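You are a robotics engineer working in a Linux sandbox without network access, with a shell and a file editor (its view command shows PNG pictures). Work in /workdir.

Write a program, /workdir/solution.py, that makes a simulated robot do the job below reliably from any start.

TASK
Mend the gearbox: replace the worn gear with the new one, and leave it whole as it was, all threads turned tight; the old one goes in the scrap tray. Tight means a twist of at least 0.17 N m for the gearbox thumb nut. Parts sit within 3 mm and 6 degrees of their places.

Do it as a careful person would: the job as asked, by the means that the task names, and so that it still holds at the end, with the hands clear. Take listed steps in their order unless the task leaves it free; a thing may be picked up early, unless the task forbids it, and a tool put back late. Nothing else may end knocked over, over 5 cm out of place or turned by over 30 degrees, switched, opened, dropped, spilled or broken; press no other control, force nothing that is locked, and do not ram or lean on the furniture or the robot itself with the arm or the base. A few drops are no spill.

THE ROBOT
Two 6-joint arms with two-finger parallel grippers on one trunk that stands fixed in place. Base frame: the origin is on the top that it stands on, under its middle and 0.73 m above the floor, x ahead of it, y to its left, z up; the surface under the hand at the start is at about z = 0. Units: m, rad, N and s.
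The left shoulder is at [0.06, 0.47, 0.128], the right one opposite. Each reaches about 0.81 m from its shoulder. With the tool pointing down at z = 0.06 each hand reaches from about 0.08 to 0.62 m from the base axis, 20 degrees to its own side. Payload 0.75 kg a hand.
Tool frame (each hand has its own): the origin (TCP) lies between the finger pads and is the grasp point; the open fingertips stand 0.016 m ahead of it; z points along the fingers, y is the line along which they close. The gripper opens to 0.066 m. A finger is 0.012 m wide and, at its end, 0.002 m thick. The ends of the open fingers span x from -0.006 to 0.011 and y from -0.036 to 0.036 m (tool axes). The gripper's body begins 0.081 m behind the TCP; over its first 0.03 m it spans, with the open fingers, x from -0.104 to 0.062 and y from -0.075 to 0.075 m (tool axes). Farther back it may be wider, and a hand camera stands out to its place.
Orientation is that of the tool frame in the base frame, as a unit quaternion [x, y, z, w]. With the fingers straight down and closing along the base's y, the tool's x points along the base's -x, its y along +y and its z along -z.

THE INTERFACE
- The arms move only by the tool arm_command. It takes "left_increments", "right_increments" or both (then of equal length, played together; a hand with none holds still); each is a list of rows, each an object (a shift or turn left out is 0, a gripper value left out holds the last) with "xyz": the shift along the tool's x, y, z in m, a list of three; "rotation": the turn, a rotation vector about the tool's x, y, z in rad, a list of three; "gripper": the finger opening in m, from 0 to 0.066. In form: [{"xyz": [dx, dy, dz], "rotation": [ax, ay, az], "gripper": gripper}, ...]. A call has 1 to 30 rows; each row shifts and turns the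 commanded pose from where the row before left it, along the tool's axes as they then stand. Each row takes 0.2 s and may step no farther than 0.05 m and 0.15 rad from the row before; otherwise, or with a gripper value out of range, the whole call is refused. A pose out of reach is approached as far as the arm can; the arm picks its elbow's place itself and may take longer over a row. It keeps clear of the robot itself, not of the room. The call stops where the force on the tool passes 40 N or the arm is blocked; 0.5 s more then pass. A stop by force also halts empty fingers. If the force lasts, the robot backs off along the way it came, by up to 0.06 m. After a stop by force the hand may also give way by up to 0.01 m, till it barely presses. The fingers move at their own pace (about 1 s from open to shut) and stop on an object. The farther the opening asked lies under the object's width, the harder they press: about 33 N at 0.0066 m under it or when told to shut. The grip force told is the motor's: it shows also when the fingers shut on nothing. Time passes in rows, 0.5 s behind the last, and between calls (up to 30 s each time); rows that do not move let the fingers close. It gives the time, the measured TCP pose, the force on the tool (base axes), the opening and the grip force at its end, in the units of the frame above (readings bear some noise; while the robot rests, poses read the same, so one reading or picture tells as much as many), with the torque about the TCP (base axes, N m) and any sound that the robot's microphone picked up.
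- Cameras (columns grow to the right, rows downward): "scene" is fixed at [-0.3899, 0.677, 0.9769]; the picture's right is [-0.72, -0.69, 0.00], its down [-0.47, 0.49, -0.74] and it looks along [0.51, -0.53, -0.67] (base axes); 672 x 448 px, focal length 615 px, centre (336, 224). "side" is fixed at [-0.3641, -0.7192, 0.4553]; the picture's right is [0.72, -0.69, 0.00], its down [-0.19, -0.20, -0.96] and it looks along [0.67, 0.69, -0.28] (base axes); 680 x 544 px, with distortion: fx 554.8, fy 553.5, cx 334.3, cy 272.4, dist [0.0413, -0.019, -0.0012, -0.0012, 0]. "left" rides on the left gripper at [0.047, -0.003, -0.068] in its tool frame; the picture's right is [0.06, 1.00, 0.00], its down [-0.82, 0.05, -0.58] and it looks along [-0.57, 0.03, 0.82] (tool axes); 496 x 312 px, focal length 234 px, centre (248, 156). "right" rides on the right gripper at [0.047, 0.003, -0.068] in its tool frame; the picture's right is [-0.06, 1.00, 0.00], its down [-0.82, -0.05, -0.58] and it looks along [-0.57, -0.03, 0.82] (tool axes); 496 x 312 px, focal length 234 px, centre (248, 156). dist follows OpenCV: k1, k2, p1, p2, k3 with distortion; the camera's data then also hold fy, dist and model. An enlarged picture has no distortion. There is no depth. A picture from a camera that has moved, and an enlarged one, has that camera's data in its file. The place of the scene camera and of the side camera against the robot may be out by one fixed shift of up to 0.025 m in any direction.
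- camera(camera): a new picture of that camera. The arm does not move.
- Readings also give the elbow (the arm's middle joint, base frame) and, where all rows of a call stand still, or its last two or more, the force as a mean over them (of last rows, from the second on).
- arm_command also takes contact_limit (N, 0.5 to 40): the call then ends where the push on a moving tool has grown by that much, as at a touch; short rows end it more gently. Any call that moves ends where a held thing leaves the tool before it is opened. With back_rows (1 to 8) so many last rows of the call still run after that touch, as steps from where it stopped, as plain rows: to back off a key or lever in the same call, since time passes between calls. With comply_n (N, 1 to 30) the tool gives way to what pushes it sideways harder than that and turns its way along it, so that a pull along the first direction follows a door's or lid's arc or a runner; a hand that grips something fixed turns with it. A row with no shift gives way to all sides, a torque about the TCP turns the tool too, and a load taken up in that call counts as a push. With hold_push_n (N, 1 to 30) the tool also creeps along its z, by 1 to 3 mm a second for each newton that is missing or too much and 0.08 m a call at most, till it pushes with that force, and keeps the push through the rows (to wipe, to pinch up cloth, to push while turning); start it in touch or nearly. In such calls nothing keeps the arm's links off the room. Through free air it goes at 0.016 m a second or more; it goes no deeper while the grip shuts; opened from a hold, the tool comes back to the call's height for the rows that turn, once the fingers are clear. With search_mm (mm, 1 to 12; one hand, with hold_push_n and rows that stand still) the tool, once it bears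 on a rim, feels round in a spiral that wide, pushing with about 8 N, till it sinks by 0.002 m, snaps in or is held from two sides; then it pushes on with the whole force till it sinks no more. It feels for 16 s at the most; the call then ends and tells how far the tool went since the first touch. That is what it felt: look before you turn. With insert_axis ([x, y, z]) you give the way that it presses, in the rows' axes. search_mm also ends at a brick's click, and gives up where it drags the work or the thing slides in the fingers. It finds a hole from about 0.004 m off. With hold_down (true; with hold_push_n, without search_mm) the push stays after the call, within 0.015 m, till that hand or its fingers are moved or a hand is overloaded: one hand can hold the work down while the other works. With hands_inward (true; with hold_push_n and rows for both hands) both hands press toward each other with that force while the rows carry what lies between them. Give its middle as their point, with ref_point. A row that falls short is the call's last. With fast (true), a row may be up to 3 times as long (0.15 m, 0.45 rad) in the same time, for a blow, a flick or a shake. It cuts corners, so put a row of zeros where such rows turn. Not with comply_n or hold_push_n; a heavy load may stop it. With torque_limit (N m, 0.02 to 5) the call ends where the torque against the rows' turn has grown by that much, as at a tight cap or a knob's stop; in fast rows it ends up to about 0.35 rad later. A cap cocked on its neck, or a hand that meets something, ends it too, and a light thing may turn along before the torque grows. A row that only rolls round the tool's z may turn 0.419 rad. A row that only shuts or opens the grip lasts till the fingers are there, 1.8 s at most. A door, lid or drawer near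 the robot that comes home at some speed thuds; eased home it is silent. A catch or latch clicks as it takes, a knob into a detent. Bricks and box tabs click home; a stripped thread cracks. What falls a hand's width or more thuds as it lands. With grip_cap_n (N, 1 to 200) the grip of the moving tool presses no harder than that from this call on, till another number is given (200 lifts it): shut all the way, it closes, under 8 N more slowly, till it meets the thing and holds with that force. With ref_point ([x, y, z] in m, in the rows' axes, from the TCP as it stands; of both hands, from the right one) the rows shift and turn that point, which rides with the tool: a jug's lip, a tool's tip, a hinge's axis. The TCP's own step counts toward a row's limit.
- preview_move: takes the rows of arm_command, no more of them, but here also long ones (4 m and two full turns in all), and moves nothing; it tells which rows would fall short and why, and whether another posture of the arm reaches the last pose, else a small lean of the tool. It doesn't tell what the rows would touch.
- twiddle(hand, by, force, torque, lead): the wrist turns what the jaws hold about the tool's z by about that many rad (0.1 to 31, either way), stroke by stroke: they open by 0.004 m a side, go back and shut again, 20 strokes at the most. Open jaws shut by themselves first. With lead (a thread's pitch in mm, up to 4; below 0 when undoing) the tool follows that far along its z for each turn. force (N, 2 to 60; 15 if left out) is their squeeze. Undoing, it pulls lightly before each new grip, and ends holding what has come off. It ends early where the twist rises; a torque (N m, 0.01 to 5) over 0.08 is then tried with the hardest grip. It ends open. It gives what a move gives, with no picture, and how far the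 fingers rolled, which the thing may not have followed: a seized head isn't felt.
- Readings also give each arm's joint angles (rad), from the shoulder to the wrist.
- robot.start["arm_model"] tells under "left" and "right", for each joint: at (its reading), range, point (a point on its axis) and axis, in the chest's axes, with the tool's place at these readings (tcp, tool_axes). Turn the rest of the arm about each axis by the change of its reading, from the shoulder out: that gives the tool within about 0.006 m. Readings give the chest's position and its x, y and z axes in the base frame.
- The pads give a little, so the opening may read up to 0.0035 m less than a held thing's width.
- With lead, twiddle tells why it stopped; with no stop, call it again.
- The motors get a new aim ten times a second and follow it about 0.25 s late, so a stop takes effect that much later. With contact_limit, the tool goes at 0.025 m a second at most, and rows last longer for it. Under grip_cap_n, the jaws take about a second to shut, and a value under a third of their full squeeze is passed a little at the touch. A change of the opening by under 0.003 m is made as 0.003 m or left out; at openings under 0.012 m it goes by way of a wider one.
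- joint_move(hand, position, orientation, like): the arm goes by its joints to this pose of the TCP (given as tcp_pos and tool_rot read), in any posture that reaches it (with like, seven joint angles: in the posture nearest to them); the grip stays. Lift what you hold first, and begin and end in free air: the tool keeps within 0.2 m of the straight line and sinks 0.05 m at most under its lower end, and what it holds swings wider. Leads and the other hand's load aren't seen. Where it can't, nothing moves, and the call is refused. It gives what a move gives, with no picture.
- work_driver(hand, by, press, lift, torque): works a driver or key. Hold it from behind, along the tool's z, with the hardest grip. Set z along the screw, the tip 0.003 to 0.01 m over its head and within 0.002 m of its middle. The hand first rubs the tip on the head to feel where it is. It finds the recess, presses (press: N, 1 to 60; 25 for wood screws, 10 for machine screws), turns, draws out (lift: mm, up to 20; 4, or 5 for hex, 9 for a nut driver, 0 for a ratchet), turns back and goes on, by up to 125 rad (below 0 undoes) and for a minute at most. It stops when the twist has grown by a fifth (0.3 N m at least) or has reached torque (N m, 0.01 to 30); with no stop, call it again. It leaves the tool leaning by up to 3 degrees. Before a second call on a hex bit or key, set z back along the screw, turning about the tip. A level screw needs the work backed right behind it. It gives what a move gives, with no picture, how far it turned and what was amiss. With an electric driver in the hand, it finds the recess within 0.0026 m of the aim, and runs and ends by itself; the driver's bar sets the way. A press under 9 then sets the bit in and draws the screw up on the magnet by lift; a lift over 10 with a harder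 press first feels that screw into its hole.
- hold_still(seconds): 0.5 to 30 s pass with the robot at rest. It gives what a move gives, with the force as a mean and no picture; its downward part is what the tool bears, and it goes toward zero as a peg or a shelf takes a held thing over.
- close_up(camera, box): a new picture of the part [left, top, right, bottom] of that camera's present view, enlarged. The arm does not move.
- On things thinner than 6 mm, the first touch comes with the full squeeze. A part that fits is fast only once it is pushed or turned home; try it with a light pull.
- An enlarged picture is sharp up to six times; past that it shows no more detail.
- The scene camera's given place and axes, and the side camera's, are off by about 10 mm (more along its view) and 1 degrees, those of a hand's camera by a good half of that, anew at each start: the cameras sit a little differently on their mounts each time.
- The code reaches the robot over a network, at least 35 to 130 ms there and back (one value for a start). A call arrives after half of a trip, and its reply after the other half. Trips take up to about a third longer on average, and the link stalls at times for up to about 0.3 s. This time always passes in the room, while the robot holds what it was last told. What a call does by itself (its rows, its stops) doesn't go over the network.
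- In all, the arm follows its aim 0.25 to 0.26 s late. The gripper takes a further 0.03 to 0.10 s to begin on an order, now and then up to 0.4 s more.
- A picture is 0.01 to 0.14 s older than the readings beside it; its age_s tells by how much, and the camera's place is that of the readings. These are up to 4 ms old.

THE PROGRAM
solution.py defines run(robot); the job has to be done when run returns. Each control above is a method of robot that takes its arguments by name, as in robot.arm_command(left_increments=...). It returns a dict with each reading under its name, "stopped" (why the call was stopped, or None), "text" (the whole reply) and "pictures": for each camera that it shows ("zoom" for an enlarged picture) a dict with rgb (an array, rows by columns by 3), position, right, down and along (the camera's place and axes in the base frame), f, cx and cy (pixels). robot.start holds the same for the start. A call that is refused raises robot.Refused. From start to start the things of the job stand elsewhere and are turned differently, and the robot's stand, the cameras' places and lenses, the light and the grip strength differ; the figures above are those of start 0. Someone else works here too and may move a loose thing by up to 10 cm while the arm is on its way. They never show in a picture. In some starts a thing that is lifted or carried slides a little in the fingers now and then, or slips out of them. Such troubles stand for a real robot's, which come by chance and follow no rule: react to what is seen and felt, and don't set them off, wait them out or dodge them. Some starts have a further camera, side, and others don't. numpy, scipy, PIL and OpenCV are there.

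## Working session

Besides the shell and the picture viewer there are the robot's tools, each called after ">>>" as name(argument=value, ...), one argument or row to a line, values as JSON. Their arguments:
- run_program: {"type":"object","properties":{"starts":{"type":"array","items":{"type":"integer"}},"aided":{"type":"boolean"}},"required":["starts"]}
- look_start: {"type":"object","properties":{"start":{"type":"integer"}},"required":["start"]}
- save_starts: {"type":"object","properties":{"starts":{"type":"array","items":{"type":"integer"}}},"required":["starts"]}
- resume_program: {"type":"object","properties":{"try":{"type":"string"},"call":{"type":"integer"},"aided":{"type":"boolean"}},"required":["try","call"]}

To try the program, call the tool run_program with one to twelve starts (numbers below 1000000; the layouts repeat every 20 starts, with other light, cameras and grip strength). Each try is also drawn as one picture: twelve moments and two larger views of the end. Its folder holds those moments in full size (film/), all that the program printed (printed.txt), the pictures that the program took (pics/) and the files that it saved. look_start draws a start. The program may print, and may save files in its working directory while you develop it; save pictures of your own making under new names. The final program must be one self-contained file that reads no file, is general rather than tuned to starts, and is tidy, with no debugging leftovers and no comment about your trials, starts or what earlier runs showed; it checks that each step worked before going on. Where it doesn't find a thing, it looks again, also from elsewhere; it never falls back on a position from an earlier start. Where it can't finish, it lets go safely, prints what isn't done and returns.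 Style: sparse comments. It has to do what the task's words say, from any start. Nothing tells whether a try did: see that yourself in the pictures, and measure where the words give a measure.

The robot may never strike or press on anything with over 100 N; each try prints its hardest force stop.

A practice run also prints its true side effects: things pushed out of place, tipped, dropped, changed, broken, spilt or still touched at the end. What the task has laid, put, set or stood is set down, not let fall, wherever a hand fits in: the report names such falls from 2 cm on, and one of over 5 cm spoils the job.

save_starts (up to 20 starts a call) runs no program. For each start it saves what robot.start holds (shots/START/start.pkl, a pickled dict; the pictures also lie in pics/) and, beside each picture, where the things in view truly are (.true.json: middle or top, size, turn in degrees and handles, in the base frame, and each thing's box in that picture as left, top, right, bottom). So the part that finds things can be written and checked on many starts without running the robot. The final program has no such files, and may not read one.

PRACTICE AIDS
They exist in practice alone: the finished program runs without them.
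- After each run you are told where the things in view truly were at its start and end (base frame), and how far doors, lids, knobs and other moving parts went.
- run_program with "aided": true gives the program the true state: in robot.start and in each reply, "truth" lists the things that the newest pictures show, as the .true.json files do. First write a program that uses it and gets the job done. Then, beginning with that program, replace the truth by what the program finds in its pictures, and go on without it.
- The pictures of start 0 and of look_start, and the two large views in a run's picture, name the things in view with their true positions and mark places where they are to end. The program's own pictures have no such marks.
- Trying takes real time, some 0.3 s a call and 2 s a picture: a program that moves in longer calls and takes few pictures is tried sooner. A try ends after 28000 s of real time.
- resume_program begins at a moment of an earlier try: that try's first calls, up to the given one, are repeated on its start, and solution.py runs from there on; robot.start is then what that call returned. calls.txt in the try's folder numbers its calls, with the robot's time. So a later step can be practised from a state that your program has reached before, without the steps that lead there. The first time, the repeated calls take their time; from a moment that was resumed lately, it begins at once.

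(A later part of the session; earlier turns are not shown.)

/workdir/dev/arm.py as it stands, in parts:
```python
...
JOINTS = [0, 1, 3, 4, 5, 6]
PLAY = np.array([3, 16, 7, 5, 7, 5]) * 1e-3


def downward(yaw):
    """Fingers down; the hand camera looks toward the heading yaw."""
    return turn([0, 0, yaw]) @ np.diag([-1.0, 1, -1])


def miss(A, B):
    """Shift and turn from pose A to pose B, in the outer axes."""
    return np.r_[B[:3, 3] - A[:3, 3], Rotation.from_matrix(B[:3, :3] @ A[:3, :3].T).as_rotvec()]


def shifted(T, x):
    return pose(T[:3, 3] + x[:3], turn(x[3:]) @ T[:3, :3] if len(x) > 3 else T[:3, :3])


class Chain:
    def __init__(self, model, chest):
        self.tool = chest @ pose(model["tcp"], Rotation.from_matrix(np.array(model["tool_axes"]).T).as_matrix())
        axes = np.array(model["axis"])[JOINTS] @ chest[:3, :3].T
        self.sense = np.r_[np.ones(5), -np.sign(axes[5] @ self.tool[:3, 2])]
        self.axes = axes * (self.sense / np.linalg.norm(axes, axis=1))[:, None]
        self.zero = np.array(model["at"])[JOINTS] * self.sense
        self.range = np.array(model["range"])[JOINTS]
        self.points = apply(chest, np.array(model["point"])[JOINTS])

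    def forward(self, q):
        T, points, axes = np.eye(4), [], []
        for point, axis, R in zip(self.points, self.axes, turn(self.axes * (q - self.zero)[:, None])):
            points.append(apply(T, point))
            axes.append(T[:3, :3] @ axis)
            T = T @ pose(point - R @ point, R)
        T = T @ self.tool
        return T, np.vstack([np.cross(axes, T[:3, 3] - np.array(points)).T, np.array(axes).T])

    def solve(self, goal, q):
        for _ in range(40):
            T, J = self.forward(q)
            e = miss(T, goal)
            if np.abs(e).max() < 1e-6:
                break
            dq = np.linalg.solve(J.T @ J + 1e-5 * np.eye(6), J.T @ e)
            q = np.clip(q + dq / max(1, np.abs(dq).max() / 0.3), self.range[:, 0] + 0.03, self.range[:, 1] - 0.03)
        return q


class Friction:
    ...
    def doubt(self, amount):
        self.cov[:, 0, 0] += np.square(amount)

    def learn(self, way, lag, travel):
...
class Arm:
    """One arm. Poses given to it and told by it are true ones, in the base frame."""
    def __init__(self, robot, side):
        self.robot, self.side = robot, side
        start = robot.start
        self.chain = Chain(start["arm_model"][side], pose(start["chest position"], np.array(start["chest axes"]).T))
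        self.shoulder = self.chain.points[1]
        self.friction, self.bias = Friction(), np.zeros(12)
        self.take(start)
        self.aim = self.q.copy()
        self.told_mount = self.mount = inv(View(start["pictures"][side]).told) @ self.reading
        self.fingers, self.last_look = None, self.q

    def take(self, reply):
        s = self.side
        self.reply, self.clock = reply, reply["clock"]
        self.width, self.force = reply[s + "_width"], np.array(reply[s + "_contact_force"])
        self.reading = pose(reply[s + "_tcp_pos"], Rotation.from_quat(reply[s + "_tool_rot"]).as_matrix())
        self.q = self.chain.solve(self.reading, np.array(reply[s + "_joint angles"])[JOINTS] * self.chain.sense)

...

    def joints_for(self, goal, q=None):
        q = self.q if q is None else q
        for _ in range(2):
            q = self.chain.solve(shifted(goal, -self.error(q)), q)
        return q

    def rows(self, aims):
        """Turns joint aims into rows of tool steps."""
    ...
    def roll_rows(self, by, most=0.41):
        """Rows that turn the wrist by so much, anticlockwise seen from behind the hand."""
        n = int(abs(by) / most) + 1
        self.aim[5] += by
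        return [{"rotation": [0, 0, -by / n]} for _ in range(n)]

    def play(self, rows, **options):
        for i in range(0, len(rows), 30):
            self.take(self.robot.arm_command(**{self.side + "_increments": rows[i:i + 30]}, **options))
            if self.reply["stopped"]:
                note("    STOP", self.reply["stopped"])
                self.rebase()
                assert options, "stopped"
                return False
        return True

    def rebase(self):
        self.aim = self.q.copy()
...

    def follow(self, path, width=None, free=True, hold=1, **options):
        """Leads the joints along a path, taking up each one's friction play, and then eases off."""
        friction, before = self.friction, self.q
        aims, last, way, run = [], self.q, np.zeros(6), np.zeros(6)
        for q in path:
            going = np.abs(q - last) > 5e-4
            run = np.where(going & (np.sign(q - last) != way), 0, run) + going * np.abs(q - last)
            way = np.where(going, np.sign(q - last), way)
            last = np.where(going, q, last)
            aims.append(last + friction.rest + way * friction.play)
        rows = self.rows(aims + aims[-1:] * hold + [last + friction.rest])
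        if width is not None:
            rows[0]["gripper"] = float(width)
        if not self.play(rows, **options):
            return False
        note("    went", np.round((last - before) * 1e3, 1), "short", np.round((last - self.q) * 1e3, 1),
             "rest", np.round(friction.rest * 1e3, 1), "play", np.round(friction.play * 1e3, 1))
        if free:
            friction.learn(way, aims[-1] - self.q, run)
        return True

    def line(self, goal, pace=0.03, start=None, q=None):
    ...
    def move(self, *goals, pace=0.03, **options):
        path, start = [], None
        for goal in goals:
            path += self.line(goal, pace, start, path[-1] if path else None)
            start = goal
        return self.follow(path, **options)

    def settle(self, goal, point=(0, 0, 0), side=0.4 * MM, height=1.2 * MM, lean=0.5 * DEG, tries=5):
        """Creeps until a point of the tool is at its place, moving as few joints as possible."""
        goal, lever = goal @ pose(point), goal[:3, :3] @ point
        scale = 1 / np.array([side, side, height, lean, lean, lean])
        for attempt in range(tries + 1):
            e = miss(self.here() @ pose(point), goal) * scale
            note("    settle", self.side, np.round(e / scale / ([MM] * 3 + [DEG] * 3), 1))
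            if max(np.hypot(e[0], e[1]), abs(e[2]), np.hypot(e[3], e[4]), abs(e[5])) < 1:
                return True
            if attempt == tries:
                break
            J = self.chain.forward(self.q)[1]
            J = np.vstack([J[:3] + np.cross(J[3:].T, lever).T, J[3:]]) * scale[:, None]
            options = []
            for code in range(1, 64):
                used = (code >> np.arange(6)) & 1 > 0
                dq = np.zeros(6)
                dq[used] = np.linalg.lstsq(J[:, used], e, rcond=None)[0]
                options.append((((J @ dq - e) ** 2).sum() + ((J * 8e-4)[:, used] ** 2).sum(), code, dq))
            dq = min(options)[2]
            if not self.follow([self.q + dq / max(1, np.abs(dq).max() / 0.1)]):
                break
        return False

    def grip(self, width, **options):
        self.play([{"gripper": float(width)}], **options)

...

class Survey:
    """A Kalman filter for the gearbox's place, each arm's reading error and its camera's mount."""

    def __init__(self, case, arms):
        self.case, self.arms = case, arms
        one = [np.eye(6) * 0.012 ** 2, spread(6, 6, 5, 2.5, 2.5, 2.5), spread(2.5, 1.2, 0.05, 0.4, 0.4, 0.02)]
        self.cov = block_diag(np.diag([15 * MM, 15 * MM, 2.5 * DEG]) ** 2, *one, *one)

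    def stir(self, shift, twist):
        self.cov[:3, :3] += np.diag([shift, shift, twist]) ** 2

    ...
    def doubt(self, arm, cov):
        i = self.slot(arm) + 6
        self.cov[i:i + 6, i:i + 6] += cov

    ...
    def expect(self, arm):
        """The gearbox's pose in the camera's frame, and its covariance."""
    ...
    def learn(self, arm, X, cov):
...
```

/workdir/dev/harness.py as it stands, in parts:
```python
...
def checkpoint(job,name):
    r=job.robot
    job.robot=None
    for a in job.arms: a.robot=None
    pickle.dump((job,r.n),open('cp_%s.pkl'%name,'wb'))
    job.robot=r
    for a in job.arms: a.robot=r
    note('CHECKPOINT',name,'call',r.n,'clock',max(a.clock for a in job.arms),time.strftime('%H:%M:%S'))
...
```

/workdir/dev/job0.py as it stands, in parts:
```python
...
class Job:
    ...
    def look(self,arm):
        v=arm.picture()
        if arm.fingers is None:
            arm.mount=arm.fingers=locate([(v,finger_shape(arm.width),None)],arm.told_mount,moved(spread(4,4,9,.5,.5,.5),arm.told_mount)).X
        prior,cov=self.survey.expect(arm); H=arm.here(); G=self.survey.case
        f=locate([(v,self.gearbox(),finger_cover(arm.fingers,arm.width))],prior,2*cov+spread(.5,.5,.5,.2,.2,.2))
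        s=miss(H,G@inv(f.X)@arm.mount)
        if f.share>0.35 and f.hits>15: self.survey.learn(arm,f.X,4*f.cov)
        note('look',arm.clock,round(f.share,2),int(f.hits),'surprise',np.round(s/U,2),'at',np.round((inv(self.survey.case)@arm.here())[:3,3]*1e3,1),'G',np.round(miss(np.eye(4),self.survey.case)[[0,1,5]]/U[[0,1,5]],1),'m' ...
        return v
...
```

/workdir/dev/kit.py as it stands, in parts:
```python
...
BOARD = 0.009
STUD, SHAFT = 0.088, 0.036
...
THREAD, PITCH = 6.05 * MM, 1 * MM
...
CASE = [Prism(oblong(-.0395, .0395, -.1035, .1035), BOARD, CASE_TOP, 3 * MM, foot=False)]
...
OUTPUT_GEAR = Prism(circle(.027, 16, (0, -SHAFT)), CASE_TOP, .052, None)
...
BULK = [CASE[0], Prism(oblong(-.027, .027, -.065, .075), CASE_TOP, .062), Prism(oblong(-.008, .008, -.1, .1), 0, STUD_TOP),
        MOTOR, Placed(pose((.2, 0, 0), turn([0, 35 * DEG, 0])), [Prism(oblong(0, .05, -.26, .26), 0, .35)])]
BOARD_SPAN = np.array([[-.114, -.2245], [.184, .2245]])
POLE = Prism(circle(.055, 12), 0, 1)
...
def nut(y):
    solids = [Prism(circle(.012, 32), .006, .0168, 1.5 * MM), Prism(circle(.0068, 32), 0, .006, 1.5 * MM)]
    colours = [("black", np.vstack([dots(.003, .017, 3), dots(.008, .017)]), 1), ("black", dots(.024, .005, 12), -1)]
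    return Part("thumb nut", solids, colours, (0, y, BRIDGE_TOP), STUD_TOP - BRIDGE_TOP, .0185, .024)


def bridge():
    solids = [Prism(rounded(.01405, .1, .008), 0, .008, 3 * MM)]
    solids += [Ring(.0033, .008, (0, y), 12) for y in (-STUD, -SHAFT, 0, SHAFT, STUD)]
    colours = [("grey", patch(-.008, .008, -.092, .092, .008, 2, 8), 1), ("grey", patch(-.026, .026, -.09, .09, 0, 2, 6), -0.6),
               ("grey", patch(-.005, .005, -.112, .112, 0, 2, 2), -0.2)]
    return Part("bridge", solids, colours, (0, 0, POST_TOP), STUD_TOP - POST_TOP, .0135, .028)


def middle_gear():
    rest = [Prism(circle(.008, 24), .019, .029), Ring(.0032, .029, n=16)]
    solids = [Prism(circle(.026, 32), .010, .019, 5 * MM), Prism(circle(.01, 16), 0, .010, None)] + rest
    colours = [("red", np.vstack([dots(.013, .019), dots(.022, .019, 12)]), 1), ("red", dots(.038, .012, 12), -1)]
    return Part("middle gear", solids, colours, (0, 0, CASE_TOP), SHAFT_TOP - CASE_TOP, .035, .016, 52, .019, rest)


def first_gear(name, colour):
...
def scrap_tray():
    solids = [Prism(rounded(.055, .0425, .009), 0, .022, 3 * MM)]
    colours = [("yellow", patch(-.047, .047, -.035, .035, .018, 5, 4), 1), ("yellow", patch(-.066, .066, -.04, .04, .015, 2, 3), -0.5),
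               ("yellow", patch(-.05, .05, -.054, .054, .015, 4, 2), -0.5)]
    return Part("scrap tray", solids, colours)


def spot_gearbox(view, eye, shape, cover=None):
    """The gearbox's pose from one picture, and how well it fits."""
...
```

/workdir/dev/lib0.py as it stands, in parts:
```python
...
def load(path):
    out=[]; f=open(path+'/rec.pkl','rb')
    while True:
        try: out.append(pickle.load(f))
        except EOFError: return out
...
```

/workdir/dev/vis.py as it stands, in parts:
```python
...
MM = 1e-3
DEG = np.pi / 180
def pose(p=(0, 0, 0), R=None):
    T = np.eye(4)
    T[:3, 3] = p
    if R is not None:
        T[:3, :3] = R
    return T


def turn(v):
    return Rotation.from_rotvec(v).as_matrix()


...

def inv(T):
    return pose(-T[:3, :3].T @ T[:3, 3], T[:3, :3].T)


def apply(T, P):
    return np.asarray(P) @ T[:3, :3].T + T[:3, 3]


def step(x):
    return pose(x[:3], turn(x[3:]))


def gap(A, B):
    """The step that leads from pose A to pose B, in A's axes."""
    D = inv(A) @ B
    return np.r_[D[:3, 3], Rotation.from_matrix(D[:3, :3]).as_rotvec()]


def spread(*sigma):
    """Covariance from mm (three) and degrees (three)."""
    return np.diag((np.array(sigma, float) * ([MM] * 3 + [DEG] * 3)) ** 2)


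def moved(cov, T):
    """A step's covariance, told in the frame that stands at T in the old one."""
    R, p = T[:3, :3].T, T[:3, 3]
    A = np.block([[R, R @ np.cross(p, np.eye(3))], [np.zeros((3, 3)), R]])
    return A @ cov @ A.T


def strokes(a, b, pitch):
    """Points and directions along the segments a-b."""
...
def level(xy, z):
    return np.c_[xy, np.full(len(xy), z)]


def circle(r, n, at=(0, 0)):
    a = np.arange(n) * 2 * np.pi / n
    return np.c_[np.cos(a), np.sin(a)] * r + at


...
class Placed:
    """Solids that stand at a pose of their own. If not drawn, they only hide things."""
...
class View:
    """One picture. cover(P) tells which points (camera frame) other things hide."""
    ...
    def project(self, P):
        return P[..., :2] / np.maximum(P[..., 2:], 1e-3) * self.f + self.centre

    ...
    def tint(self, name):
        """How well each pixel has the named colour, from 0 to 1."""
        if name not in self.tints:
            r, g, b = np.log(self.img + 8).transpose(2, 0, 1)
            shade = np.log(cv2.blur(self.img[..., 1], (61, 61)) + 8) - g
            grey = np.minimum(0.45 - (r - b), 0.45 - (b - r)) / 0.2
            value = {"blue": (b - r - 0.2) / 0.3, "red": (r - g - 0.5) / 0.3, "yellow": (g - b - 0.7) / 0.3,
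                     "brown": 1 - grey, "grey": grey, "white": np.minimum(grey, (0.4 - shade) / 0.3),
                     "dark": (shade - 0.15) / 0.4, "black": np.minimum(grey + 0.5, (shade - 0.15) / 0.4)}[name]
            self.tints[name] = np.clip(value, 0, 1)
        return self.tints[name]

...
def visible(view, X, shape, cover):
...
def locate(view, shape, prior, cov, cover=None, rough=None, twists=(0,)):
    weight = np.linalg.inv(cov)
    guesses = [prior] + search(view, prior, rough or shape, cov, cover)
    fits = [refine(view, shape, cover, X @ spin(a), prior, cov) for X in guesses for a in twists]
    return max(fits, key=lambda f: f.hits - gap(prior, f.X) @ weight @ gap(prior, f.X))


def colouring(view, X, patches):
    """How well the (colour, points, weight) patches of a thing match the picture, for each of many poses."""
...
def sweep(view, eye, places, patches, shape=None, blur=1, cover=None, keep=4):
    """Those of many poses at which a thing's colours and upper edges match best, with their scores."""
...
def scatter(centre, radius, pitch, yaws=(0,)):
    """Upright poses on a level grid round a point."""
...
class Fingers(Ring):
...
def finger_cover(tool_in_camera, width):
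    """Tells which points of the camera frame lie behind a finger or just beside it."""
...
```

```bash
cd /workdir; python3 - <<'E'
s=open('dev/vis.py').read()
s=s.replace("cv2.blur(self.img[..., 1], (61, 61))","cv2.blur(self.img[..., 1], (101, 101))")
s=s.replace('''def inv(T):''','''def align(a, b):
    """The least turn that takes direction a to direction b."""
    axis = np.cross(a, b)
    return turn(axis / max(np.linalg.norm(axis), 1e-9) * np.arctan2(np.linalg.norm(axis), np.dot(a, b)))


def tilt(T):
    return np.arccos(np.clip(T[2, 2], -1, 1))


def apart(a, b):
    """Level distance."""
    return np.linalg.norm(np.asarray(a)[..., :2] - np.asarray(b)[..., :2], axis=-1)


def inv(T):''')
open('dev/vis.py','w').write(s)

s=open('dev/arm.py').read()
s=s.replace('''PLAY = np.array([3, 16, 7, 5, 7, 5]) * 1e-3
''','''PLAY = np.array([3, 16, 7, 5, 7, 5]) * 1e-3
UP = np.array([0, 0, 1.0])


class Trouble(Exception):
    """A step went wrong and may be tried again."""
''')
s=s.replace('''class Chain:''','''def raised(T, by):
    return shifted(T, UP * by)


def hand_points(opening):
    """Points on the outside of the fingers, the camera and the gripper's body, in the tool frame."""
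    fingers = [(x, side * (opening / 2 + 0.002 + 0.385 * h), 0.0145 - h) for h in np.arange(0, 0.09, 0.012)
               for x in (-0.003 - 0.31 * h, 0.002, 0.008 + 0.22 * h) for side in (-1, 1)]
    camera = [(x, y, -0.05) for x in (0.03, 0.055, 0.08) for y in (-0.025, 0, 0.025)]
    body = [(x, y, -0.081) for x in (-0.104, -0.02, 0.062) for y in (-0.075, 0, 0.075)]
    return np.array(fingers + camera + body)


class Chain:''')
s=s.replace('''        self.told_mount = self.mount = inv(View(start["pictures"][side]).told) @ self.reading
        self.fingers, self.last_look = None, self.q
''','''        view = View(start["pictures"][side])
        self.told_mount = inv(view.told) @ self.reading
        self.finger_fit = self.see_fingers(view)
        self.mount = self.finger_fit.X
        self.last_look, self.rolled, self.parked = self.q, False, False

    def see_fingers(self, view):
        """Where the fingers truly are before the hand's camera."""
        return locate(view, [Fingers(self.width)], self.told_mount, moved(spread(5, 5, 9, .5, .5, .5), self.told_mount))

    def cover(self):
        return finger_cover(self.finger_fit.X, self.width)
''')
s=s.replace('''    def joints_for(''','''    def heading(self):
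        R = self.here()
        return np.arctan2(-R[1, 0], -R[0, 0])

    def joints_for(''')
a=s.index('    def play(self'); b=s.index('    def follow(')
s=s[:a]+'''    def roll_to(self, angle, width=None, pace=0.41, **options):
        """Sets the fingers, then turns the wrist. Tells whether it got there without a stop on torque."""
        grip = [] if width is None else [{"gripper": float(width)}]
        return self.play(grip + self.roll_rows(angle - self.aim[5], pace), **options)

    def play(self, rows, **options):
        self.parked = False
        for i in range(0, len(rows), 30):
            self.take(self.robot.arm_command(**{self.side + "_increments": rows[i:i + 30]}, **options))
            why = self.reply["stopped"]
            if why:
                note("    STOP", self.clock, why)
                self.aim = self.q.copy()
                self.friction.rest[:] = 0
                self.friction.doubt(2 * PLAY)
                if options and "torque" in why:
                    return False
                raise Trouble(why.split(";")[0])
        return True

'''+s[b:]
s=s.replace("def follow(self, path, width=None, free=True, hold=1, **options):","def follow(self, path, width=None, free=True):")
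s=s.replace("aims + aims[-1:] * hold + [last + friction.rest]","aims + [aims[-1], last + friction.rest]")
s=s.replace('''        if not self.play(rows, **options):
            return False
        note("    went", np.round((last - before) * 1e3, 1), "short", np.round((last - self.q) * 1e3, 1),
             "rest", np.round(friction.rest * 1e3, 1), "play", np.round(friction.play * 1e3, 1))
        if free:
            friction.learn(way, aims[-1] - self.q, run)
        return True
''','''        self.play(rows)
        note("    went", self.clock, len(rows), np.round((last - path[0]) * 1e3, 1), "short", np.round((last - self.q) * 1e3, 1), "rest", np.round(friction.rest * 1e3, 1), "play", np.round(friction.play * 1e3, 1))
        if free:
            friction.learn(way, aims[-1] - self.q, run)
''')
s=s.replace("        friction, before = self.friction, self.q\n","        friction = self.friction\n")
s=s.replace("        return self.follow(path, **options)","        self.follow(path, **options)")
s=s.replace('''            if not self.follow([self.q + dq / max(1, np.abs(dq).max() / 0.1)]):
                break
        return False
''','''            self.follow([self.q + dq / max(1, np.abs(dq).max() / 0.1)])
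        if np.abs(e / scale / ([MM] * 3 + [DEG] * 3)).max() > 4:
            raise Trouble("the hand does not get to its place")
''')
s=s.replace('''< 1:
                return True
''','''< 1:
                return
''')
a=s.index('    def grip(self'); b=s.index('class Survey')
s=s[:a]+'''    def grip(self, width):
        self.play([{"gripper": float(width)}])

    def picture(self):
        return View(self.robot.camera(camera=self.side)["pictures"][self.side])

    def close_up(self, point, zoom):
        """An enlarged picture round a point of the camera's frame."""
        half = self.lens.size / 2 / min(zoom, 6)
        middle = np.clip(self.lens.project(point), half, self.lens.size - half)
        box = [int(round(b)) for b in np.r_[middle - half, middle + half]]
        return View(self.robot.close_up(camera=self.side, box=box)["pictures"]["zoom"])


'''+s[b:]
s=s.replace('''        view = View(start["pictures"][side])
        self.told_mount = inv(view.told) @ self.reading
        self.finger_fit = self.see_fingers(view)''','''        self.lens = View(start["pictures"][side])
        self.told_mount = inv(self.lens.told) @ self.reading
        self.finger_fit = self.see_fingers(self.lens)''')
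s=s.replace('''    def __init__(self, case, arms):
        self.case, self.arms = case, arms
''','''    def __init__(self, arms):
        self.case, self.arms = None, arms
''')
s=s.replace('''np.diag([15 * MM, 15 * MM, 2.5 * DEG]) ** 2, *one, *one)
''','''np.zeros((3, 3)), *one, *one)

    def restart(self, case):
        self.case = case
        self.cov[:3], self.cov[:, :3] = 0, 0
        self.stir(12 * MM, 2.5 * DEG)
''')
open('dev/arm.py','w').write(s)
E
cat > dev/job.py <<'E'
from kit import *
from arm import *
from devlog import note, show, checkpoint
#<
REACH = 0.548
CLEAR = 0.112
GAP = 0.014
WRIST = 2.9
TWIST = 0.30
NUDGES = np.array([(0, 0), (0, 0), (0, 1), (0, -1), (1, 0), (-1, 0)]) * 1.1 * MM


class Job:
    def __init__(self, robot):
        self.robot = robot
        self.arms = [Arm(robot, "left"), Arm(robot, "right")]
        self.survey, self.case_lost = Survey(self.arms), True
        self.nuts, self.bridge, self.middle, self.tray = [nut(STUD), nut(-STUD)], bridge(), middle_gear(), scrap_tray()
        self.worn, self.new = first_gear("worn gear", "brown"), first_gear("new gear", "white")
        self.new.mounted, self.new.lost, self.tray.lost = False, True, True
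        self.parts = self.nuts + [self.bridge, self.middle, self.worn, self.new, self.tray]
        self.arm, self.held, self.hold = self.arms[0], None, None
        self.kept_free = {}

    # Where things are

    def where(self, part):
        if part is self.held:
            return self.arm.here() @ self.hold
        return self.seat(part, part.height) if part.mounted else part.pose

    def seat(self, part, height=0.0):
        return raised(self.survey.case @ part.seat, height)

    def gearbox(self):
        back = np.eye(4) if self.survey.case is None else inv(self.survey.case)
        shape = CASE + [OUTPUT_GEAR]
        for part in self.parts:
            if part.mounted:
                shape.append(Placed(raised(part.seat, part.height), part.solids, part is self.bridge))
            elif not part.lost:
                shape.append(Placed(back @ self.where(part), part.solids, False))
        return shape

    def room(self, points, part):
        """How far each set of points stays from all things but the part."""
        things = [POLE, Placed(self.survey.case, BULK)]
        things += [Placed(self.where(p), p.solids) for p in self.parts if p is not part and not p.lost]
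        things += [Placed(T, p.solids) for p, T in self.kept_free.items() if p is not part]
        return np.min([t.distance(points).min(-1) for t in things], 0)

    def distance(self, arm, T):
        return apart(T[..., :3, 3], arm.shoulder)

    def arm_for(self, *places):
        """The arm that reaches all these places, else the one nearest to the first."""
        best = min(self.arms, key=lambda arm: max(self.distance(arm, T) for T in places))
        if all(self.distance(best, T) < REACH for T in places):
            return best
        return min(self.arms, key=lambda arm: self.distance(arm, places[0]))

    def heading(self, arm):
        """Along the gearbox, away from the arm's shoulder."""
        along = self.survey.case[:3, 1] * np.sign(self.survey.case[:3, 1] @ (self.survey.case[:3, 3] - arm.shoulder))
        return np.arctan2(along[1], along[0])

    def hand_on(self, arm, part, T, turn_by=0.0):
        R = downward(self.heading(arm) + turn_by)
        if part.round:
            return pose(apply(T, UP * part.grip), align(UP, T[:3, 2]) @ R)
        along = max((T[:3, :3] @ downward(a) for a in (-np.pi / 2, np.pi / 2)), key=lambda A: A[:, 0] @ R[:, 0])
        return pose(apply(T, UP * part.grip), along) @ pose((0.018, 0, 0))

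    def grasp(self, part):
        """The hand's pose for taking a part, turned so that the fingers have room."""
        T, points = self.where(part), hand_points(part.width + GAP)
        if part.mounted:
            return self.hand_on(self.arm, part, T)
        hands = [self.hand_on(self.arm, part, T, a * DEG) for a in (0, 30, -30, 60, -60, 90, -90, 120, -120)]
        return max(hands, key=lambda hand: min(self.room(apply(hand, points), part), 6 * MM))

    def carrying(self, T, heading=None):
        """The hand's pose that brings the held part to T."""
        if self.held.round:
            R = downward(self.heading(self.arm) if heading is None else heading) @ self.hold[:3, :3]
            T = pose(T[:3, 3], align(R[:, 2], T[:3, 2]) @ R)
        return T @ inv(self.hold)

    def free_spot(self, part, arms):
        """A place on the board within reach of these arms, with room for the part and the fingers."""
        places = self.survey.case @ scatter(UP * BOARD, 0.3, 0.01)
        rim = strokes(level(part.rim, 0.008), level(np.roll(part.rim, -1, 0), 0.008), 0.01)[:, :3]
        foot = apply(inv(self.survey.case), rim @ places[0, :3, :3].T + places[:, None, :3, 3])[..., :2]
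        places = places[((foot > BOARD_SPAN[0] + 0.008) & (foot < BOARD_SPAN[1] - 0.008)).all((1, 2))]
        shifts, T = places[:, None, :3, 3] - places[0, :3, 3], places[0]
        spare = self.room(apply(T, rim) + shifts, part) - 0.025
        for arm in arms:
            hand = self.hand_on(arm, part, T)
            spare = np.minimum(spare, self.room(apply(hand, hand_points(part.width + GAP)) + shifts, part) - 0.01)
            spare = np.minimum(spare, 3 * (REACH - apart(hand[:3, 3] + shifts[:, 0], arm.shoulder)))
        way = apart(places[:, :3, 3], self.where(part)[:3, 3])
        return places[np.argmax(np.minimum(spare, 0.012) - 0.03 * way)]

    # Looking

    def look(self):
        """Sees the gearbox, which corrects its place and the hand's."""
        arm = self.arm
        view = arm.picture()
        prior, cov = self.survey.expect(arm)
        fit = locate(view, self.gearbox(), prior, 2 * cov + spread(.5, .5, .5, .2, .2, .2), arm.cover())
        show(self, "look", view, fit, prior)
        if fit.share > 0.35 and fit.hits > 15:
            self.survey.learn(arm, fit.X, 4 * fit.cov)
        elif fit.count > 45:
            self.case_lost = True
            raise Trouble("the gearbox is not where it was")
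        return view

    def see(self, part, guess, cov, view=None):
        """The part's pose near a guess, or None if it isn't there."""
        arm = self.arm
        X = inv(arm.eye()) @ guess
        middle = apply(X, UP * part.top / 2)
        zoom = (4000 if part.teeth else 25 / part.radius) * middle[2] / arm.lens.f
        if zoom > 1.4:
            view = arm.close_up(middle, zoom)
        elif view is None:
            view = arm.picture()
        twists = (0,)
        if part.teeth:
            twists = np.arange(-1, 2) / 3 * 2 * np.pi / part.teeth
            cov = cov + spread(0, 0, 0, 0, 0, 150 / part.teeth)
        fit = locate(view, part.exact, X, cov, arm.cover(), part.rough, twists)
        colour = colouring(view, fit.X[None], part.colours[:1])[0] / part.colours[0][2]
        show(self, "see", view, fit, X, part, colour)
        return arm.eye() @ fit.X if fit.share > 0.3 and fit.hits > 10 and colour > 0.2 else None

    def measure(self, view=None):
        """Sees how the held part sits in the fingers."""
        pads = pose((0, 0, 0.008))
        for cov in (spread(1.5, .4, 1.5, .7, 3, .7), spread(4, .5, 4, 1.5, 10, 3)):
            T = self.see(self.held, self.where(self.held), moved(cov, inv(pads) @ self.hold), view)
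            if T is not None:
                self.hold = inv(self.arm.here()) @ T
                return
        note("UNMEASURED", self.held.name)

    def lookouts(self, hints):
        """Leads a hand from one point of view to the next: over the hints first, then over the whole work top."""
        top = [np.array([x, y, 0]) for x in (0.2, 0.38) for y in (-0.36, -0.18, 0, 0.18, 0.36)]
        top.sort(key=lambda p: apart(p, hints[0] if hints else (0.3, 0)))
        for turn_by in (0, 1.1, -1.1):
            for target in hints + top:
                arm = min(self.arms, key=lambda a: apart(target, a.shoulder))
                outward = (target - arm.shoulder)[:2]
                heading = np.arctan2(outward[1], outward[0]) + turn_by
                place = outward - 0.11 * np.array([np.cos(heading), np.sin(heading)])
                place *= np.clip(np.linalg.norm(place), 0.22, 0.52) / np.linalg.norm(place)
                place = np.clip(place + arm.shoulder[:2], (0.17, -0.45), (0.45, 0.45))
                self.use(arm)
                self.travel(pose(np.r_[place, 0.18], downward(heading)), 0.066)
                view = arm.picture()
                if arm.finger_fit.share < 0.6:
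                    arm.finger_fit = max(arm.finger_fit, arm.see_fingers(view), key=lambda f: f.share)
                    arm.mount = arm.finger_fit.X
                yield view

    def overview(self):
        return View(self.robot.camera(camera="scene")["pictures"]["scene"])

    def find_gearbox(self):
        scene = self.overview()
        T, share = spot_gearbox(scene, scene.told, self.gearbox())
        note("scene gearbox", None if T is None else T[:2, 3], share)
        for view in self.lookouts([T[:3, 3]] if share > 0.3 else []):
            T, share = spot_gearbox(view, self.arm.eye(), self.gearbox(), self.arm.cover())
            note("hand gearbox", None if T is None else T[:2, 3], share)
            if share > 0.4:
                self.survey.restart(T)
                self.case_lost = False
                self.look()
                return
        raise LookupError("the gearbox is nowhere to be seen")

    def candidates(self, part, view, eye, cover=None):
        pitch, yaws = (2.5 * MM, (0,)) if part.round else (7 * MM, np.arange(0, 180, 9) * DEG)
        places = self.survey.case @ scatter(np.array([0.03, 0, BOARD]), 0.4, pitch, yaws)
        places = places[apply(inv(self.survey.case), places[:, :3, 3])[:, 0] < 0.22]
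        for other in self.parts:
            if other is not part and other.name == part.name and not other.lost:
                places = places[apart(places[:, :3, 3], self.where(other)[:3, 3]) > 0.02]
        found = sweep(view, eye, places, part.colours, part.solids, 0.7 if part.round else 2, cover, 3)
        note("candidates", part.name, [(np.round(T[:2, 3], 3).tolist(), round(float(s), 2)) for T, s in found])
        return [T for T, score in found if score > max(0.6, 0.8 * found[0][1])]

    def hunt(self, part):
        """Finds a part that isn't where it was, or hasn't been seen yet."""
        scene = self.overview()
        hints = self.candidates(part, scene, scene.told)[:1] + ([] if part.pose is None else [part.pose])
        for view in self.lookouts([T[:3, 3] for T in hints]):
            eye = self.arm.eye()
            for T in self.candidates(part, view, eye, self.arm.cover()):
                ray = np.r_[apply(inv(T), eye[:3, 3]), 0, 0, 0] * 0.03
                lean = 10 if part.teeth else 2
                cov = spread(2, 2, 2, lean, lean, 0.1) if part.round else spread(6, 6, 2, 2, 2, 6)
                T = self.see(part, T, cov + np.outer(ray, ray), view)
                if T is not None:
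                    part.pose, part.lost = T, False
                    return
        raise LookupError("the %s is nowhere to be seen" % part.name)

    def observe(self, part, doubt):
        """Sees a part again where it should be."""
        if part.mounted:
            self.look()
            return
        T = self.see(part, part.pose, spread(doubt, doubt, doubt, 1.5, 1.5, 0.1 if part.round else 2))
        if T is None:
            part.lost = True
            raise Trouble("the %s is not where it was" % part.name)
        part.pose = T

    # Moving

    def travel(self, goal, width=None):
        """Goes to a pose, over the top of everything."""
        arm, here = self.arm, self.arm.here()
        height = CLEAR + (0.015 if self.held is None else max(0.015, self.hold[2, 3]))
        way = [goal]
        if apart(here[:3, 3], goal[:3, 3]) > 0.012:
            way = [raised(T, height - T[2, 3]) for T in (here, goal) if T[2, 3] < height - 0.003] + way
        roll = arm.joints_for(goal, np.r_[arm.q[:5], 0])[5]
        if abs(roll - arm.aim[5]) > 1.5:
            if here[2, 3] < height - 0.003 and len(way) > 1:
                arm.move(way.pop(0))
            arm.roll_to(roll)
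        arm.move(*way, width=width)

    def park(self, arm):
        self.arm, side = arm, np.sign(arm.shoulder[1])
        self.travel(pose(arm.shoulder * [1, 1, 0] + [0.29, -0.07 * side, 0.22], downward(-0.8 * side)))
        arm.parked = True

    def use(self, arm):
        for other in self.arms:
            if other is not arm and not other.parked:
                self.park(other)
        self.arm = arm

    def fetch(self, part):
        arm = self.arm
        self.travel(self.grasp(part) @ pose((0, 0, -0.045)), part.width + GAP)
        self.observe(part, 4)
        hand = inv(self.where(part)) @ self.grasp(part)
        above = self.where(part) @ hand @ pose((0, 0, -0.024))
        if np.linalg.norm(miss(arm.here(), above)[:2]) > 0.005:
            arm.move(above, pace=0.015)
        arm.move(self.where(part) @ hand @ pose((0, 0, -0.006)), pace=0.012)
        before = self.where(part)
        self.observe(part, 1.5)
        goal = shifted(before @ hand, miss(before, self.where(part))[:3]) if part.round else self.where(part) @ hand
        arm.settle(goal, (0, 0, 0.008), side=0.7 * MM, height=1.1 * MM, lean=1.2 * DEG)
        arm.grip(0)
        note("GRIP", part.name, arm.clock, arm.width, np.round(gap(goal, arm.here()) * 1e3, 1))
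        if abs(arm.width - part.width + 0.001) > 0.004:
            part.lost = not part.mounted
            raise Trouble("the fingers missed the %s" % part.name)
        self.take_up(part)

    def take_up(self, part):
        arm, rise = self.arm, part.rise + 0.006 - part.height if part.mounted else 0.012
        self.hold, self.held = inv(arm.here()) @ self.where(part), part
        self.hold[1, 3] = 0
        part.mounted, part.height = False, 0.0
        self.kept_free.pop(part, None) if part is not self.bridge else None
        arm.move(raised(arm.here(), rise), pace=0.008, free=False)
        self.survey.stir(0.5 * MM, 0.3 * DEG)

    def let_go(self):
        part, self.held.pose = self.held, self.where(self.held)
        self.arm.grip(part.width + GAP)
        self.held = None

    def lay(self, T):
        """Sets the held part down at T and sees that it lies there."""
        arm, part = self.arm, self.held
        self.travel(self.carrying(raised(T, 0.02)))
        self.measure()
        arm.move(self.carrying(raised(T, -0.003)), pace=0.008, free=False)
        short = self.where(part)[2, 3] - T[2, 3]
        note("LAY", part.name, arm.clock, np.round(T[:3, 3], 3), "short", round(short * 1e3, 1), arm.force)
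        if short > 0.007:
            self.kept_free[first_gear("something", "white")] = T
            raise Trouble("something is in the way of the %s" % part.name)
        self.let_go()
        arm.move(raised(arm.here(), 0.035), pace=0.02)
        self.observe(part, 2)

    def pick_up_for(self, part, goal):
        """Gets the part into a hand that reaches the goal, by way of the board if need be."""
        for _ in range(4):
            if self.held is None:
                if part.lost:
                    self.hunt(part)
                self.use(self.arm_for(self.where(part), goal))
                self.fetch(part)
            if self.distance(self.arm, goal) < REACH or self.arm is self.arm_for(goal):
                return
            self.lay(self.free_spot(part, self.arms))
        raise Trouble("no hand reaches the place of the %s" % part.name)

    # Fitting

    def line_up(self, nudge=(0, 0), wrist=None):
        """Holds the part right over its shaft or stud; returns the hand's pose as a function of the part's height."""
        arm, part, heading = self.arm, self.held, None

        def at(height):
            return self.carrying(self.seat(part, height) @ pose((*nudge, 0)), heading)

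        self.travel(at(part.rise + 0.02))
        self.measure(self.look())
        slid = miss(inv(self.hand_on(arm, part, self.seat(part))) @ self.seat(part), self.hold)
        lean = np.arccos(np.clip(-self.hold[2, 2], -1, 1))
        note("HOLD", part.name, np.round(slid[:3] * 1e3, 1), round(lean / DEG, 1))
        if np.linalg.norm(slid[:2]) > (4 if wrist is None else 1.6) * MM or abs(slid[2]) > 4 * MM or lean > 8 * DEG:
            self.lay(self.free_spot(part, [arm]))
            raise Trouble("the %s slid in the fingers" % part.name)
        if wrist is not None:
            arm.roll_to(wrist)
            heading = arm.heading()
        arm.move(at(part.rise + 0.005), pace=0.008)
        for _ in range(2):
            self.measure(self.look())
            off = miss(self.where(part), at(part.rise + 0.005) @ self.hold)
            arm.settle(at(part.rise + 0.005), self.hold[:3, 3], height=1.5 * MM, lean=(0.8 if part.round else 0.3) * DEG)
            if np.linalg.norm(off[:2]) < 2.5 * MM:
                break
        return at

    def height_of(self, part):
        return self.where(part)[2, 3] - self.seat(part)[2, 3]

    def fit(self, part):
        """Slides a gear or the bridge down to its seat."""
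        for nudge in NUDGES:
            self.pick_up_for(part, self.seat(part))
            arm, at = self.arm, self.line_up(nudge)
            arm.move(at(part.rise - 0.007), pace=0.004, free=False)
            note("ENTER", part.name, round(self.height_of(part) * 1e3, 1), arm.force)
            if self.height_of(part) < part.rise - 0.003:
                arm.move(at(-0.0025), pace=0.006, free=False)
                self.survey.stir(0.7 * MM, 0.4 * DEG)
                self.measure(self.look())
                off = gap(self.seat(part), self.where(part))
                note("SEAT", part.name, np.round(off[:3] * 1e3, 1), round(tilt(self.where(part)) / DEG, 1), arm.force)
                if np.linalg.norm(off[:2]) < 2.5 * MM and off[2] < 2 * MM and tilt(self.where(part)) < 2.5 * DEG:
                    self.let_go()
                    part.mounted = True
                    self.kept_free.pop(part, None)
                    arm.move(raised(arm.here(), 0.03), pace=0.015)
                    return
            arm.move(raised(arm.here(), part.rise + 0.012 - self.height_of(part)), pace=0.008, free=False)
            self.survey.stir(1 * MM, 0.5 * DEG)
        raise Trouble("the %s does not go on" % part.name)

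    # The thumb nuts

    def nut_height(self, nut, guess, doubt=1.5):
        T = self.see(nut, self.seat(nut, guess), spread(.4, .4, doubt, .3, .3, .1), self.look())
        return None if T is None else T[2, 3] - self.seat(nut)[2, 3]

    def embrace(self, nut, wrist, check):
        """Brings the open fingers round a nut on its stud, with the wrist wound up."""
        arm, opening = self.arm, nut.width + 0.01

        def over(by):
            return pose(apply(self.where(nut), UP * (nut.grip + by)), downward(arm.heading()))

        if np.linalg.norm(miss(arm.here(), over(0))[:3]) < 0.008:
            arm.roll_to(wrist, opening)
        else:
            self.travel(raised(self.grasp(nut), 0.026), opening)
            self.look()
            for angle in (wrist,) if arm.rolled else (-0.4 * wrist, wrist):
                arm.roll_to(angle)
                self.look()
            arm.rolled = check = True
            arm.settle(over(0.024), side=1.2 * MM, height=3 * MM, lean=1 * DEG)
            arm.move(over(0), pace=0.008)
        if check:
            seen = self.nut_height(nut, nut.height)
            note("NUT", round(nut.height * 1e3, 2), "seen", seen and round(seen * 1e3, 2))
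            if seen is None:
                raise Trouble("the thumb nut can't be seen")
            if abs(seen - nut.height) > 1.5 * MM:
                nut.height = float(np.clip(seen, 0, THREAD))
        arm.settle(over(0), (0, 0, 0.008), side=0.6 * MM, height=1.8 * MM, lean=0.7 * DEG)

    def stroke(self, nut, wrist, **options):
        arm, before = self.arm, self.arm.q[5]
        whole = arm.roll_to(wrist, 0, **options)
        self.survey.stir(0.7 * MM, 0.3 * DEG)
        note("STROKE", arm.clock, whole, arm.width, round(arm.q[5], 3), arm.reply[arm.side + "_moment"])
        if abs(arm.width - nut.width + 0.001) > 0.004:
            raise Trouble("the fingers lost the thumb nut")
        nut.height = float(np.clip(nut.height + (arm.q[5] - before) / (2 * np.pi) * PITCH, 0, THREAD + 0.5 * MM))
        return whole

    def comes_off(self, nut):
        """Pulls lightly, and sees whether the nut comes along."""
        arm, before = self.arm, self.arm.here()
        arm.move(raised(before, 0.004), free=False)
        lifted = arm.here()[2, 3] - before[2, 3]
        seen = self.nut_height(nut, min(nut.height, THREAD) + lifted / 2, 2.5)
        note("PULL", round(lifted * 1e3, 1), "height", round(nut.height * 1e3, 2), "seen", seen and round(seen * 1e3, 2), arm.force)
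        if seen is not None and seen > THREAD + 1.5 * MM:
            nut.height = seen
            return True
        arm.move(before, free=False)
        return False

    def unscrew(self, nut):
        self.use(self.arm_for(self.where(nut)))
        for count in range(12):
            self.embrace(nut, -WRIST, count % 2 == 0)
            self.stroke(nut, WRIST)
            if nut.height > THREAD - 0.3 * MM and self.comes_off(nut):
                self.take_up(nut)
                return
        raise Trouble("the thumb nut does not come off")

    def start_thread(self, nut):
        for nudge in NUDGES:
            self.pick_up_for(nut, self.seat(nut))
            arm, at = self.arm, self.line_up(nudge, WRIST)
            arm.move(at(THREAD - 0.003), pace=0.004, free=False)
            note("ENTER", nut.name, round(self.height_of(nut) * 1e3, 1), arm.force)
            nut.height = THREAD
            self.stroke(nut, -WRIST)
            if not self.comes_off(nut):
                nut.mounted, self.held = True, None
                return
            arm.move(raised(arm.here(), 0.015), pace=0.008, free=False)
        raise Trouble("the thumb nut does not take")

    def tighten(self, nut):
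        """Turns on in small steps until the twist is well over what is asked."""
        arm, twists = self.arm, []
        for _ in range(30):
            if arm.aim[5] < -WRIST:
                self.embrace(nut, -1, False)
                arm.grip(0)
            arm.play(arm.roll_rows(-0.05) + [{}])
            twists.append(arm.reply[arm.side + "_moment"][2])
            note("TIGHT", round(arm.q[5], 3), "lag", round((arm.q[5] - arm.aim[5]) * 7.7, 3), twists[-1], arm.width)
            if len(twists) > 2 and np.mean(twists[-3:]) > TWIST:
                return True
        return False

    def screw_on(self, nut):
        if not nut.mounted:
            self.start_thread(nut)
        self.use(self.arm_for(self.where(nut)))
        for count in range(12):
            self.embrace(nut, WRIST, count % 2 == 0)
            near = nut.height < 1.5 * MM
            whole = self.stroke(nut, -WRIST, pace=0.2 if near else 0.41, torque_limit=0.06 if near else 0.12)
            if not whole and nut.height < 1.5 * MM and self.tighten(nut):
                self.survey.stir(1 * MM, 2 * DEG)
                self.arm.grip(nut.width + 0.01)
                nut.height = 0.0
                seen = self.nut_height(nut, 0)
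                note("NUT home", seen)
                if seen is not None and seen < 1.5 * MM:
                    self.arm.move(raised(self.arm.here(), 0.03), pace=0.015)
                    return
        raise Trouble("the thumb nut does not get tight")

    # The job

    def survey_bench(self):
        for part in (self.tray, self.new):
            if part.lost:
                self.hunt(part)
        self.kept_free[self.bridge] = self.free_spot(self.bridge, [self.arm_for(self.seat(self.bridge))])

    def set_aside(self, part):
        if part.lost:
            self.hunt(part)
        if part.mounted and part in self.nuts:
            self.unscrew(part)
        elif part.mounted or (self.held is None and self.where(part)[2, 3] > 0.025):
            self.pick_up_for(part, self.where(part))
        if self.held is part:
            self.lay(self.free_spot(part, [self.arm]))

    def scrap(self, part):
        for _ in range(3):
            if self.tray.lost and self.held is None:
                self.hunt(self.tray)
            goal = pose(self.tray.pose[:3, 3] * [1, 1, 0] + UP * (BOARD + 0.004))
            self.pick_up_for(part, goal)
            self.lay(goal)
            self.arm.move(raised(self.arm.here(), 0.06), width=0.066)
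            self.observe(self.tray, 5)
            off = gap(self.tray.pose, part.pose)
            note("SCRAP", np.round(off[:3] * 1e3, 1))
            if abs(off[0]) < 0.031 and abs(off[1]) < 0.019 and tilt(part.pose) < 10 * DEG:
                return
        raise Trouble("the %s is not in the tray" % part.name)

    def recover(self):
        """Gets the hand back to where a step can begin again."""
        arm, part = self.arm, self.held
        if part is not None and arm.width < part.width / 2:
            part.pose, part.lost, self.held = self.where(part), True, None
        if self.held is None:
            arm.grip(min(max(arm.width, 0.02) + GAP, 0.066))
        rise = CLEAR + 0.03 - arm.here()[2, 3]
        if rise > 0:
            arm.move(raised(arm.here(), rise), pace=0.012, free=False)
        if self.case_lost and self.held is not None:
            self.lay(self.free_spot(self.held, [arm]))

    def steps(self):
        yield "find the tray and the new gear", self.survey_bench, ()
        for part in self.nuts + [self.bridge, self.middle]:
            yield "take off the " + part.name, self.set_aside, (part,)
        yield "lay the worn gear in the scrap tray", self.scrap, (self.worn,)
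        for part in (self.new, self.middle, self.bridge):
            yield "fit the " + part.name, self.fit, (part,)
        for part in self.nuts:
            yield "screw the thumb nut on tight", self.screw_on, (part,)

    def attempt(self, action, arguments):
        for count in range(7):
            try:
                if count:
                    self.recover()
                if self.case_lost:
                    self.find_gearbox()
                return action(*arguments)
            except Trouble as trouble:
                print("Trying again:", trouble)
                note("TROUBLE", self.arm.clock, trouble)
        raise LookupError("it went wrong too often")

    def withdraw(self):
        """Sets down what is held and takes both hands away."""
        for _ in range(3):
            try:
                if self.held is not None:
                    self.recover()
                if self.held is not None:
                    self.lay(self.free_spot(self.held, [self.arm]))
                if self.arm.width < 0.03:
                    self.arm.grip(0.04)
                for arm in sorted(self.arms, key=lambda a: a is not self.arm):
                    if not arm.parked:
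                        self.park(arm)
                return
            except Trouble:
                pass

    def work(self, first=0):
        steps = list(self.steps())
        for done, (name, action, arguments) in list(enumerate(steps))[first:]:
            checkpoint(self, done, name)
            try:
                self.attempt(action, arguments)
            except LookupError as reason:
                print("Giving up: %s. Not done: %s." % (reason, "; ".join(step[0] for step in steps[done:])))
                break
        else:
            print("The gearbox is mended.")
        self.withdraw()
E
cat > dev/devlog.py <<'E'
"""Dev only: log, overlays, checkpoints."""
import numpy as np, os, pickle, time, cv2
np.set_printoptions(precision=4,suppress=True,linewidth=200)
FILE='log.txt'; COUNT=[0]; U=np.array([1e-3]*3+[np.pi/180]*3); T0=time.time()
def note(*a):
    open(FILE,'a').write(' '.join(str(x) for x in a)+'\n')
def truth_of(job,name):
    return [(o['centre'],o.get('tilt')) for o in getattr(job.robot,'truth',[]) if o['name'].endswith(name) and 'centre' in o]
def show(job,kind,view,fit,prior,part=None,colour=None):
    from vis import visible,gap,apply,inv
    from arm import miss
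    arm=job.arm; COUNT[0]+=1
    shape=job.gearbox() if part is None else part.exact
    im=cv2.resize(view.rgb[:,:,::-1],None,fx=1.5,fy=1.5,interpolation=cv2.INTER_CUBIC); im=(255*(im/255.)**.7).astype(np.uint8)
    for X,c in((prior,(255,0,255)),(fit.X,(0,255,0))):
        E=visible(view,X,shape,arm.cover())
        for u in (view.project(apply(X,E[:,:3]))+.5)*1.5-.5: cv2.circle(im,tuple(np.round(u*8).astype(int)),7 if X is fit.X else 4,c,-1,cv2.LINE_AA,3)
    name='%03d_%s'%(job.robot.n,kind if part is None else part.name.split()[0])
    cv2.putText(im,name+' %.2f'%fit.share,(4,im.shape[0]-8),0,.6,(0,255,255),2)
    os.makedirs('seen',exist_ok=True); cv2.imwrite('seen/%s.jpg'%name,im)
    pickle.dump(dict(n=job.robot.n,kind=kind,part=part and part.name,prior=prior,X=fit.X,eye=arm.eye(),mount=arm.mount,fingers=arm.finger_fit.X,width=arm.width,held=job.held is part,case=job.survey.case,side=arm.side),open('seen/all.pkl','ab'))
    if part is None:
        s=miss(arm.here(),job.survey.case@inv(fit.X)@arm.mount)
        note(' look',name[:3],arm.side[0],arm.clock,'%.2f'%fit.share,int(fit.hits),'surprise',np.round(s/U,1),'at',np.round((inv(job.survey.case)@arm.here())[:3,3]*1e3,1),'G',np.round(miss(np.eye(4),job.survey.case)[[0,1,5]]/U[[0,1,5]],1),'m',np.round(gap(arm.finger_fit.X,arm.mount)/U,1)[[0,1,3,4]])
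    else:
        T=arm.eye()@fit.X
        note(' see ',name,arm.side[0],arm.clock,'%.2f'%fit.share,int(fit.hits),'col %.2f'%colour,'moved',np.round(miss(arm.here()@arm.mount.T@np.eye(4) if 0 else inv(arm.mount)@prior,inv(arm.mount)@fit.X)/U,1),'at',np.round(T[:3,3]*1e3,1),'tilt %.1f'%np.degrees(np.arccos(np.clip(T[2,2],-1,1))),truth_of(job,part.name))
class Rec:
    def __init__(s,robot,base=0):
        s._r=robot; s.start=robot.start; s.Refused=robot.Refused; s.n=base; s._f=open('rec.pkl','wb'); pickle.dump(('start',{},robot.start,None),s._f); s.tag=None; s.truth=robot.start.get('truth') or []
    def __getattr__(s,n):
        if n.startswith('__'): raise AttributeError(n)
        f=getattr(s._r,n)
        def g(**k):
            r=f(**k); s.n+=1; pickle.dump((n,k,r,s.n),s._f); s._f.flush()
            if r.get('truth'): s.truth=r['truth']
            return r
        return g
def checkpoint(job,index,name=''):
    r=job.robot; job.robot=None
    for a in job.arms: a.robot=None
    pickle.dump((job,r.n),open('cp_%s.pkl'%index,'wb'))
    job.robot=r
    for a in job.arms: a.robot=r
    note('=== STEP',index,name,'call',r.n,'clock',max(a.clock for a in job.arms),'real %.0f'%(time.time()-T0))
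def restore(robot,path):
    job,n=pickle.load(open(path,'rb'))
    job.robot=Rec(robot,n)
    for a in job.arms: a.robot=job.robot
    return job
E
cat > solution.py <<'E'
import sys
sys.path.insert(0,'/workdir/dev')
from job import *
from devlog import Rec
def run(robot):
    J=Job(Rec(robot))
    def trial():
        J.pick_up_for(J.new,J.where(J.new))
        J.measure()
        J.travel(J.carrying(pose(apply(J.survey.case,[0.02,-.04,.115]))))
        J.measure(J.look())
        J.lay(J.free_spot(J.new,[J.arm]))
    J.attempt(J.survey_bench,())
    note('bridge spot',(inv(J.survey.case)@J.kept_free[J.bridge])[:3,3])
    J.attempt(trial,())
E
python3 -c "
import sys; sys.path.insert(0,'dev'); import job"; python3 -m pyflakes dev/job.py 2>/dev/null | grep -v "may be undefined" | head
```

```text
(no output)
```

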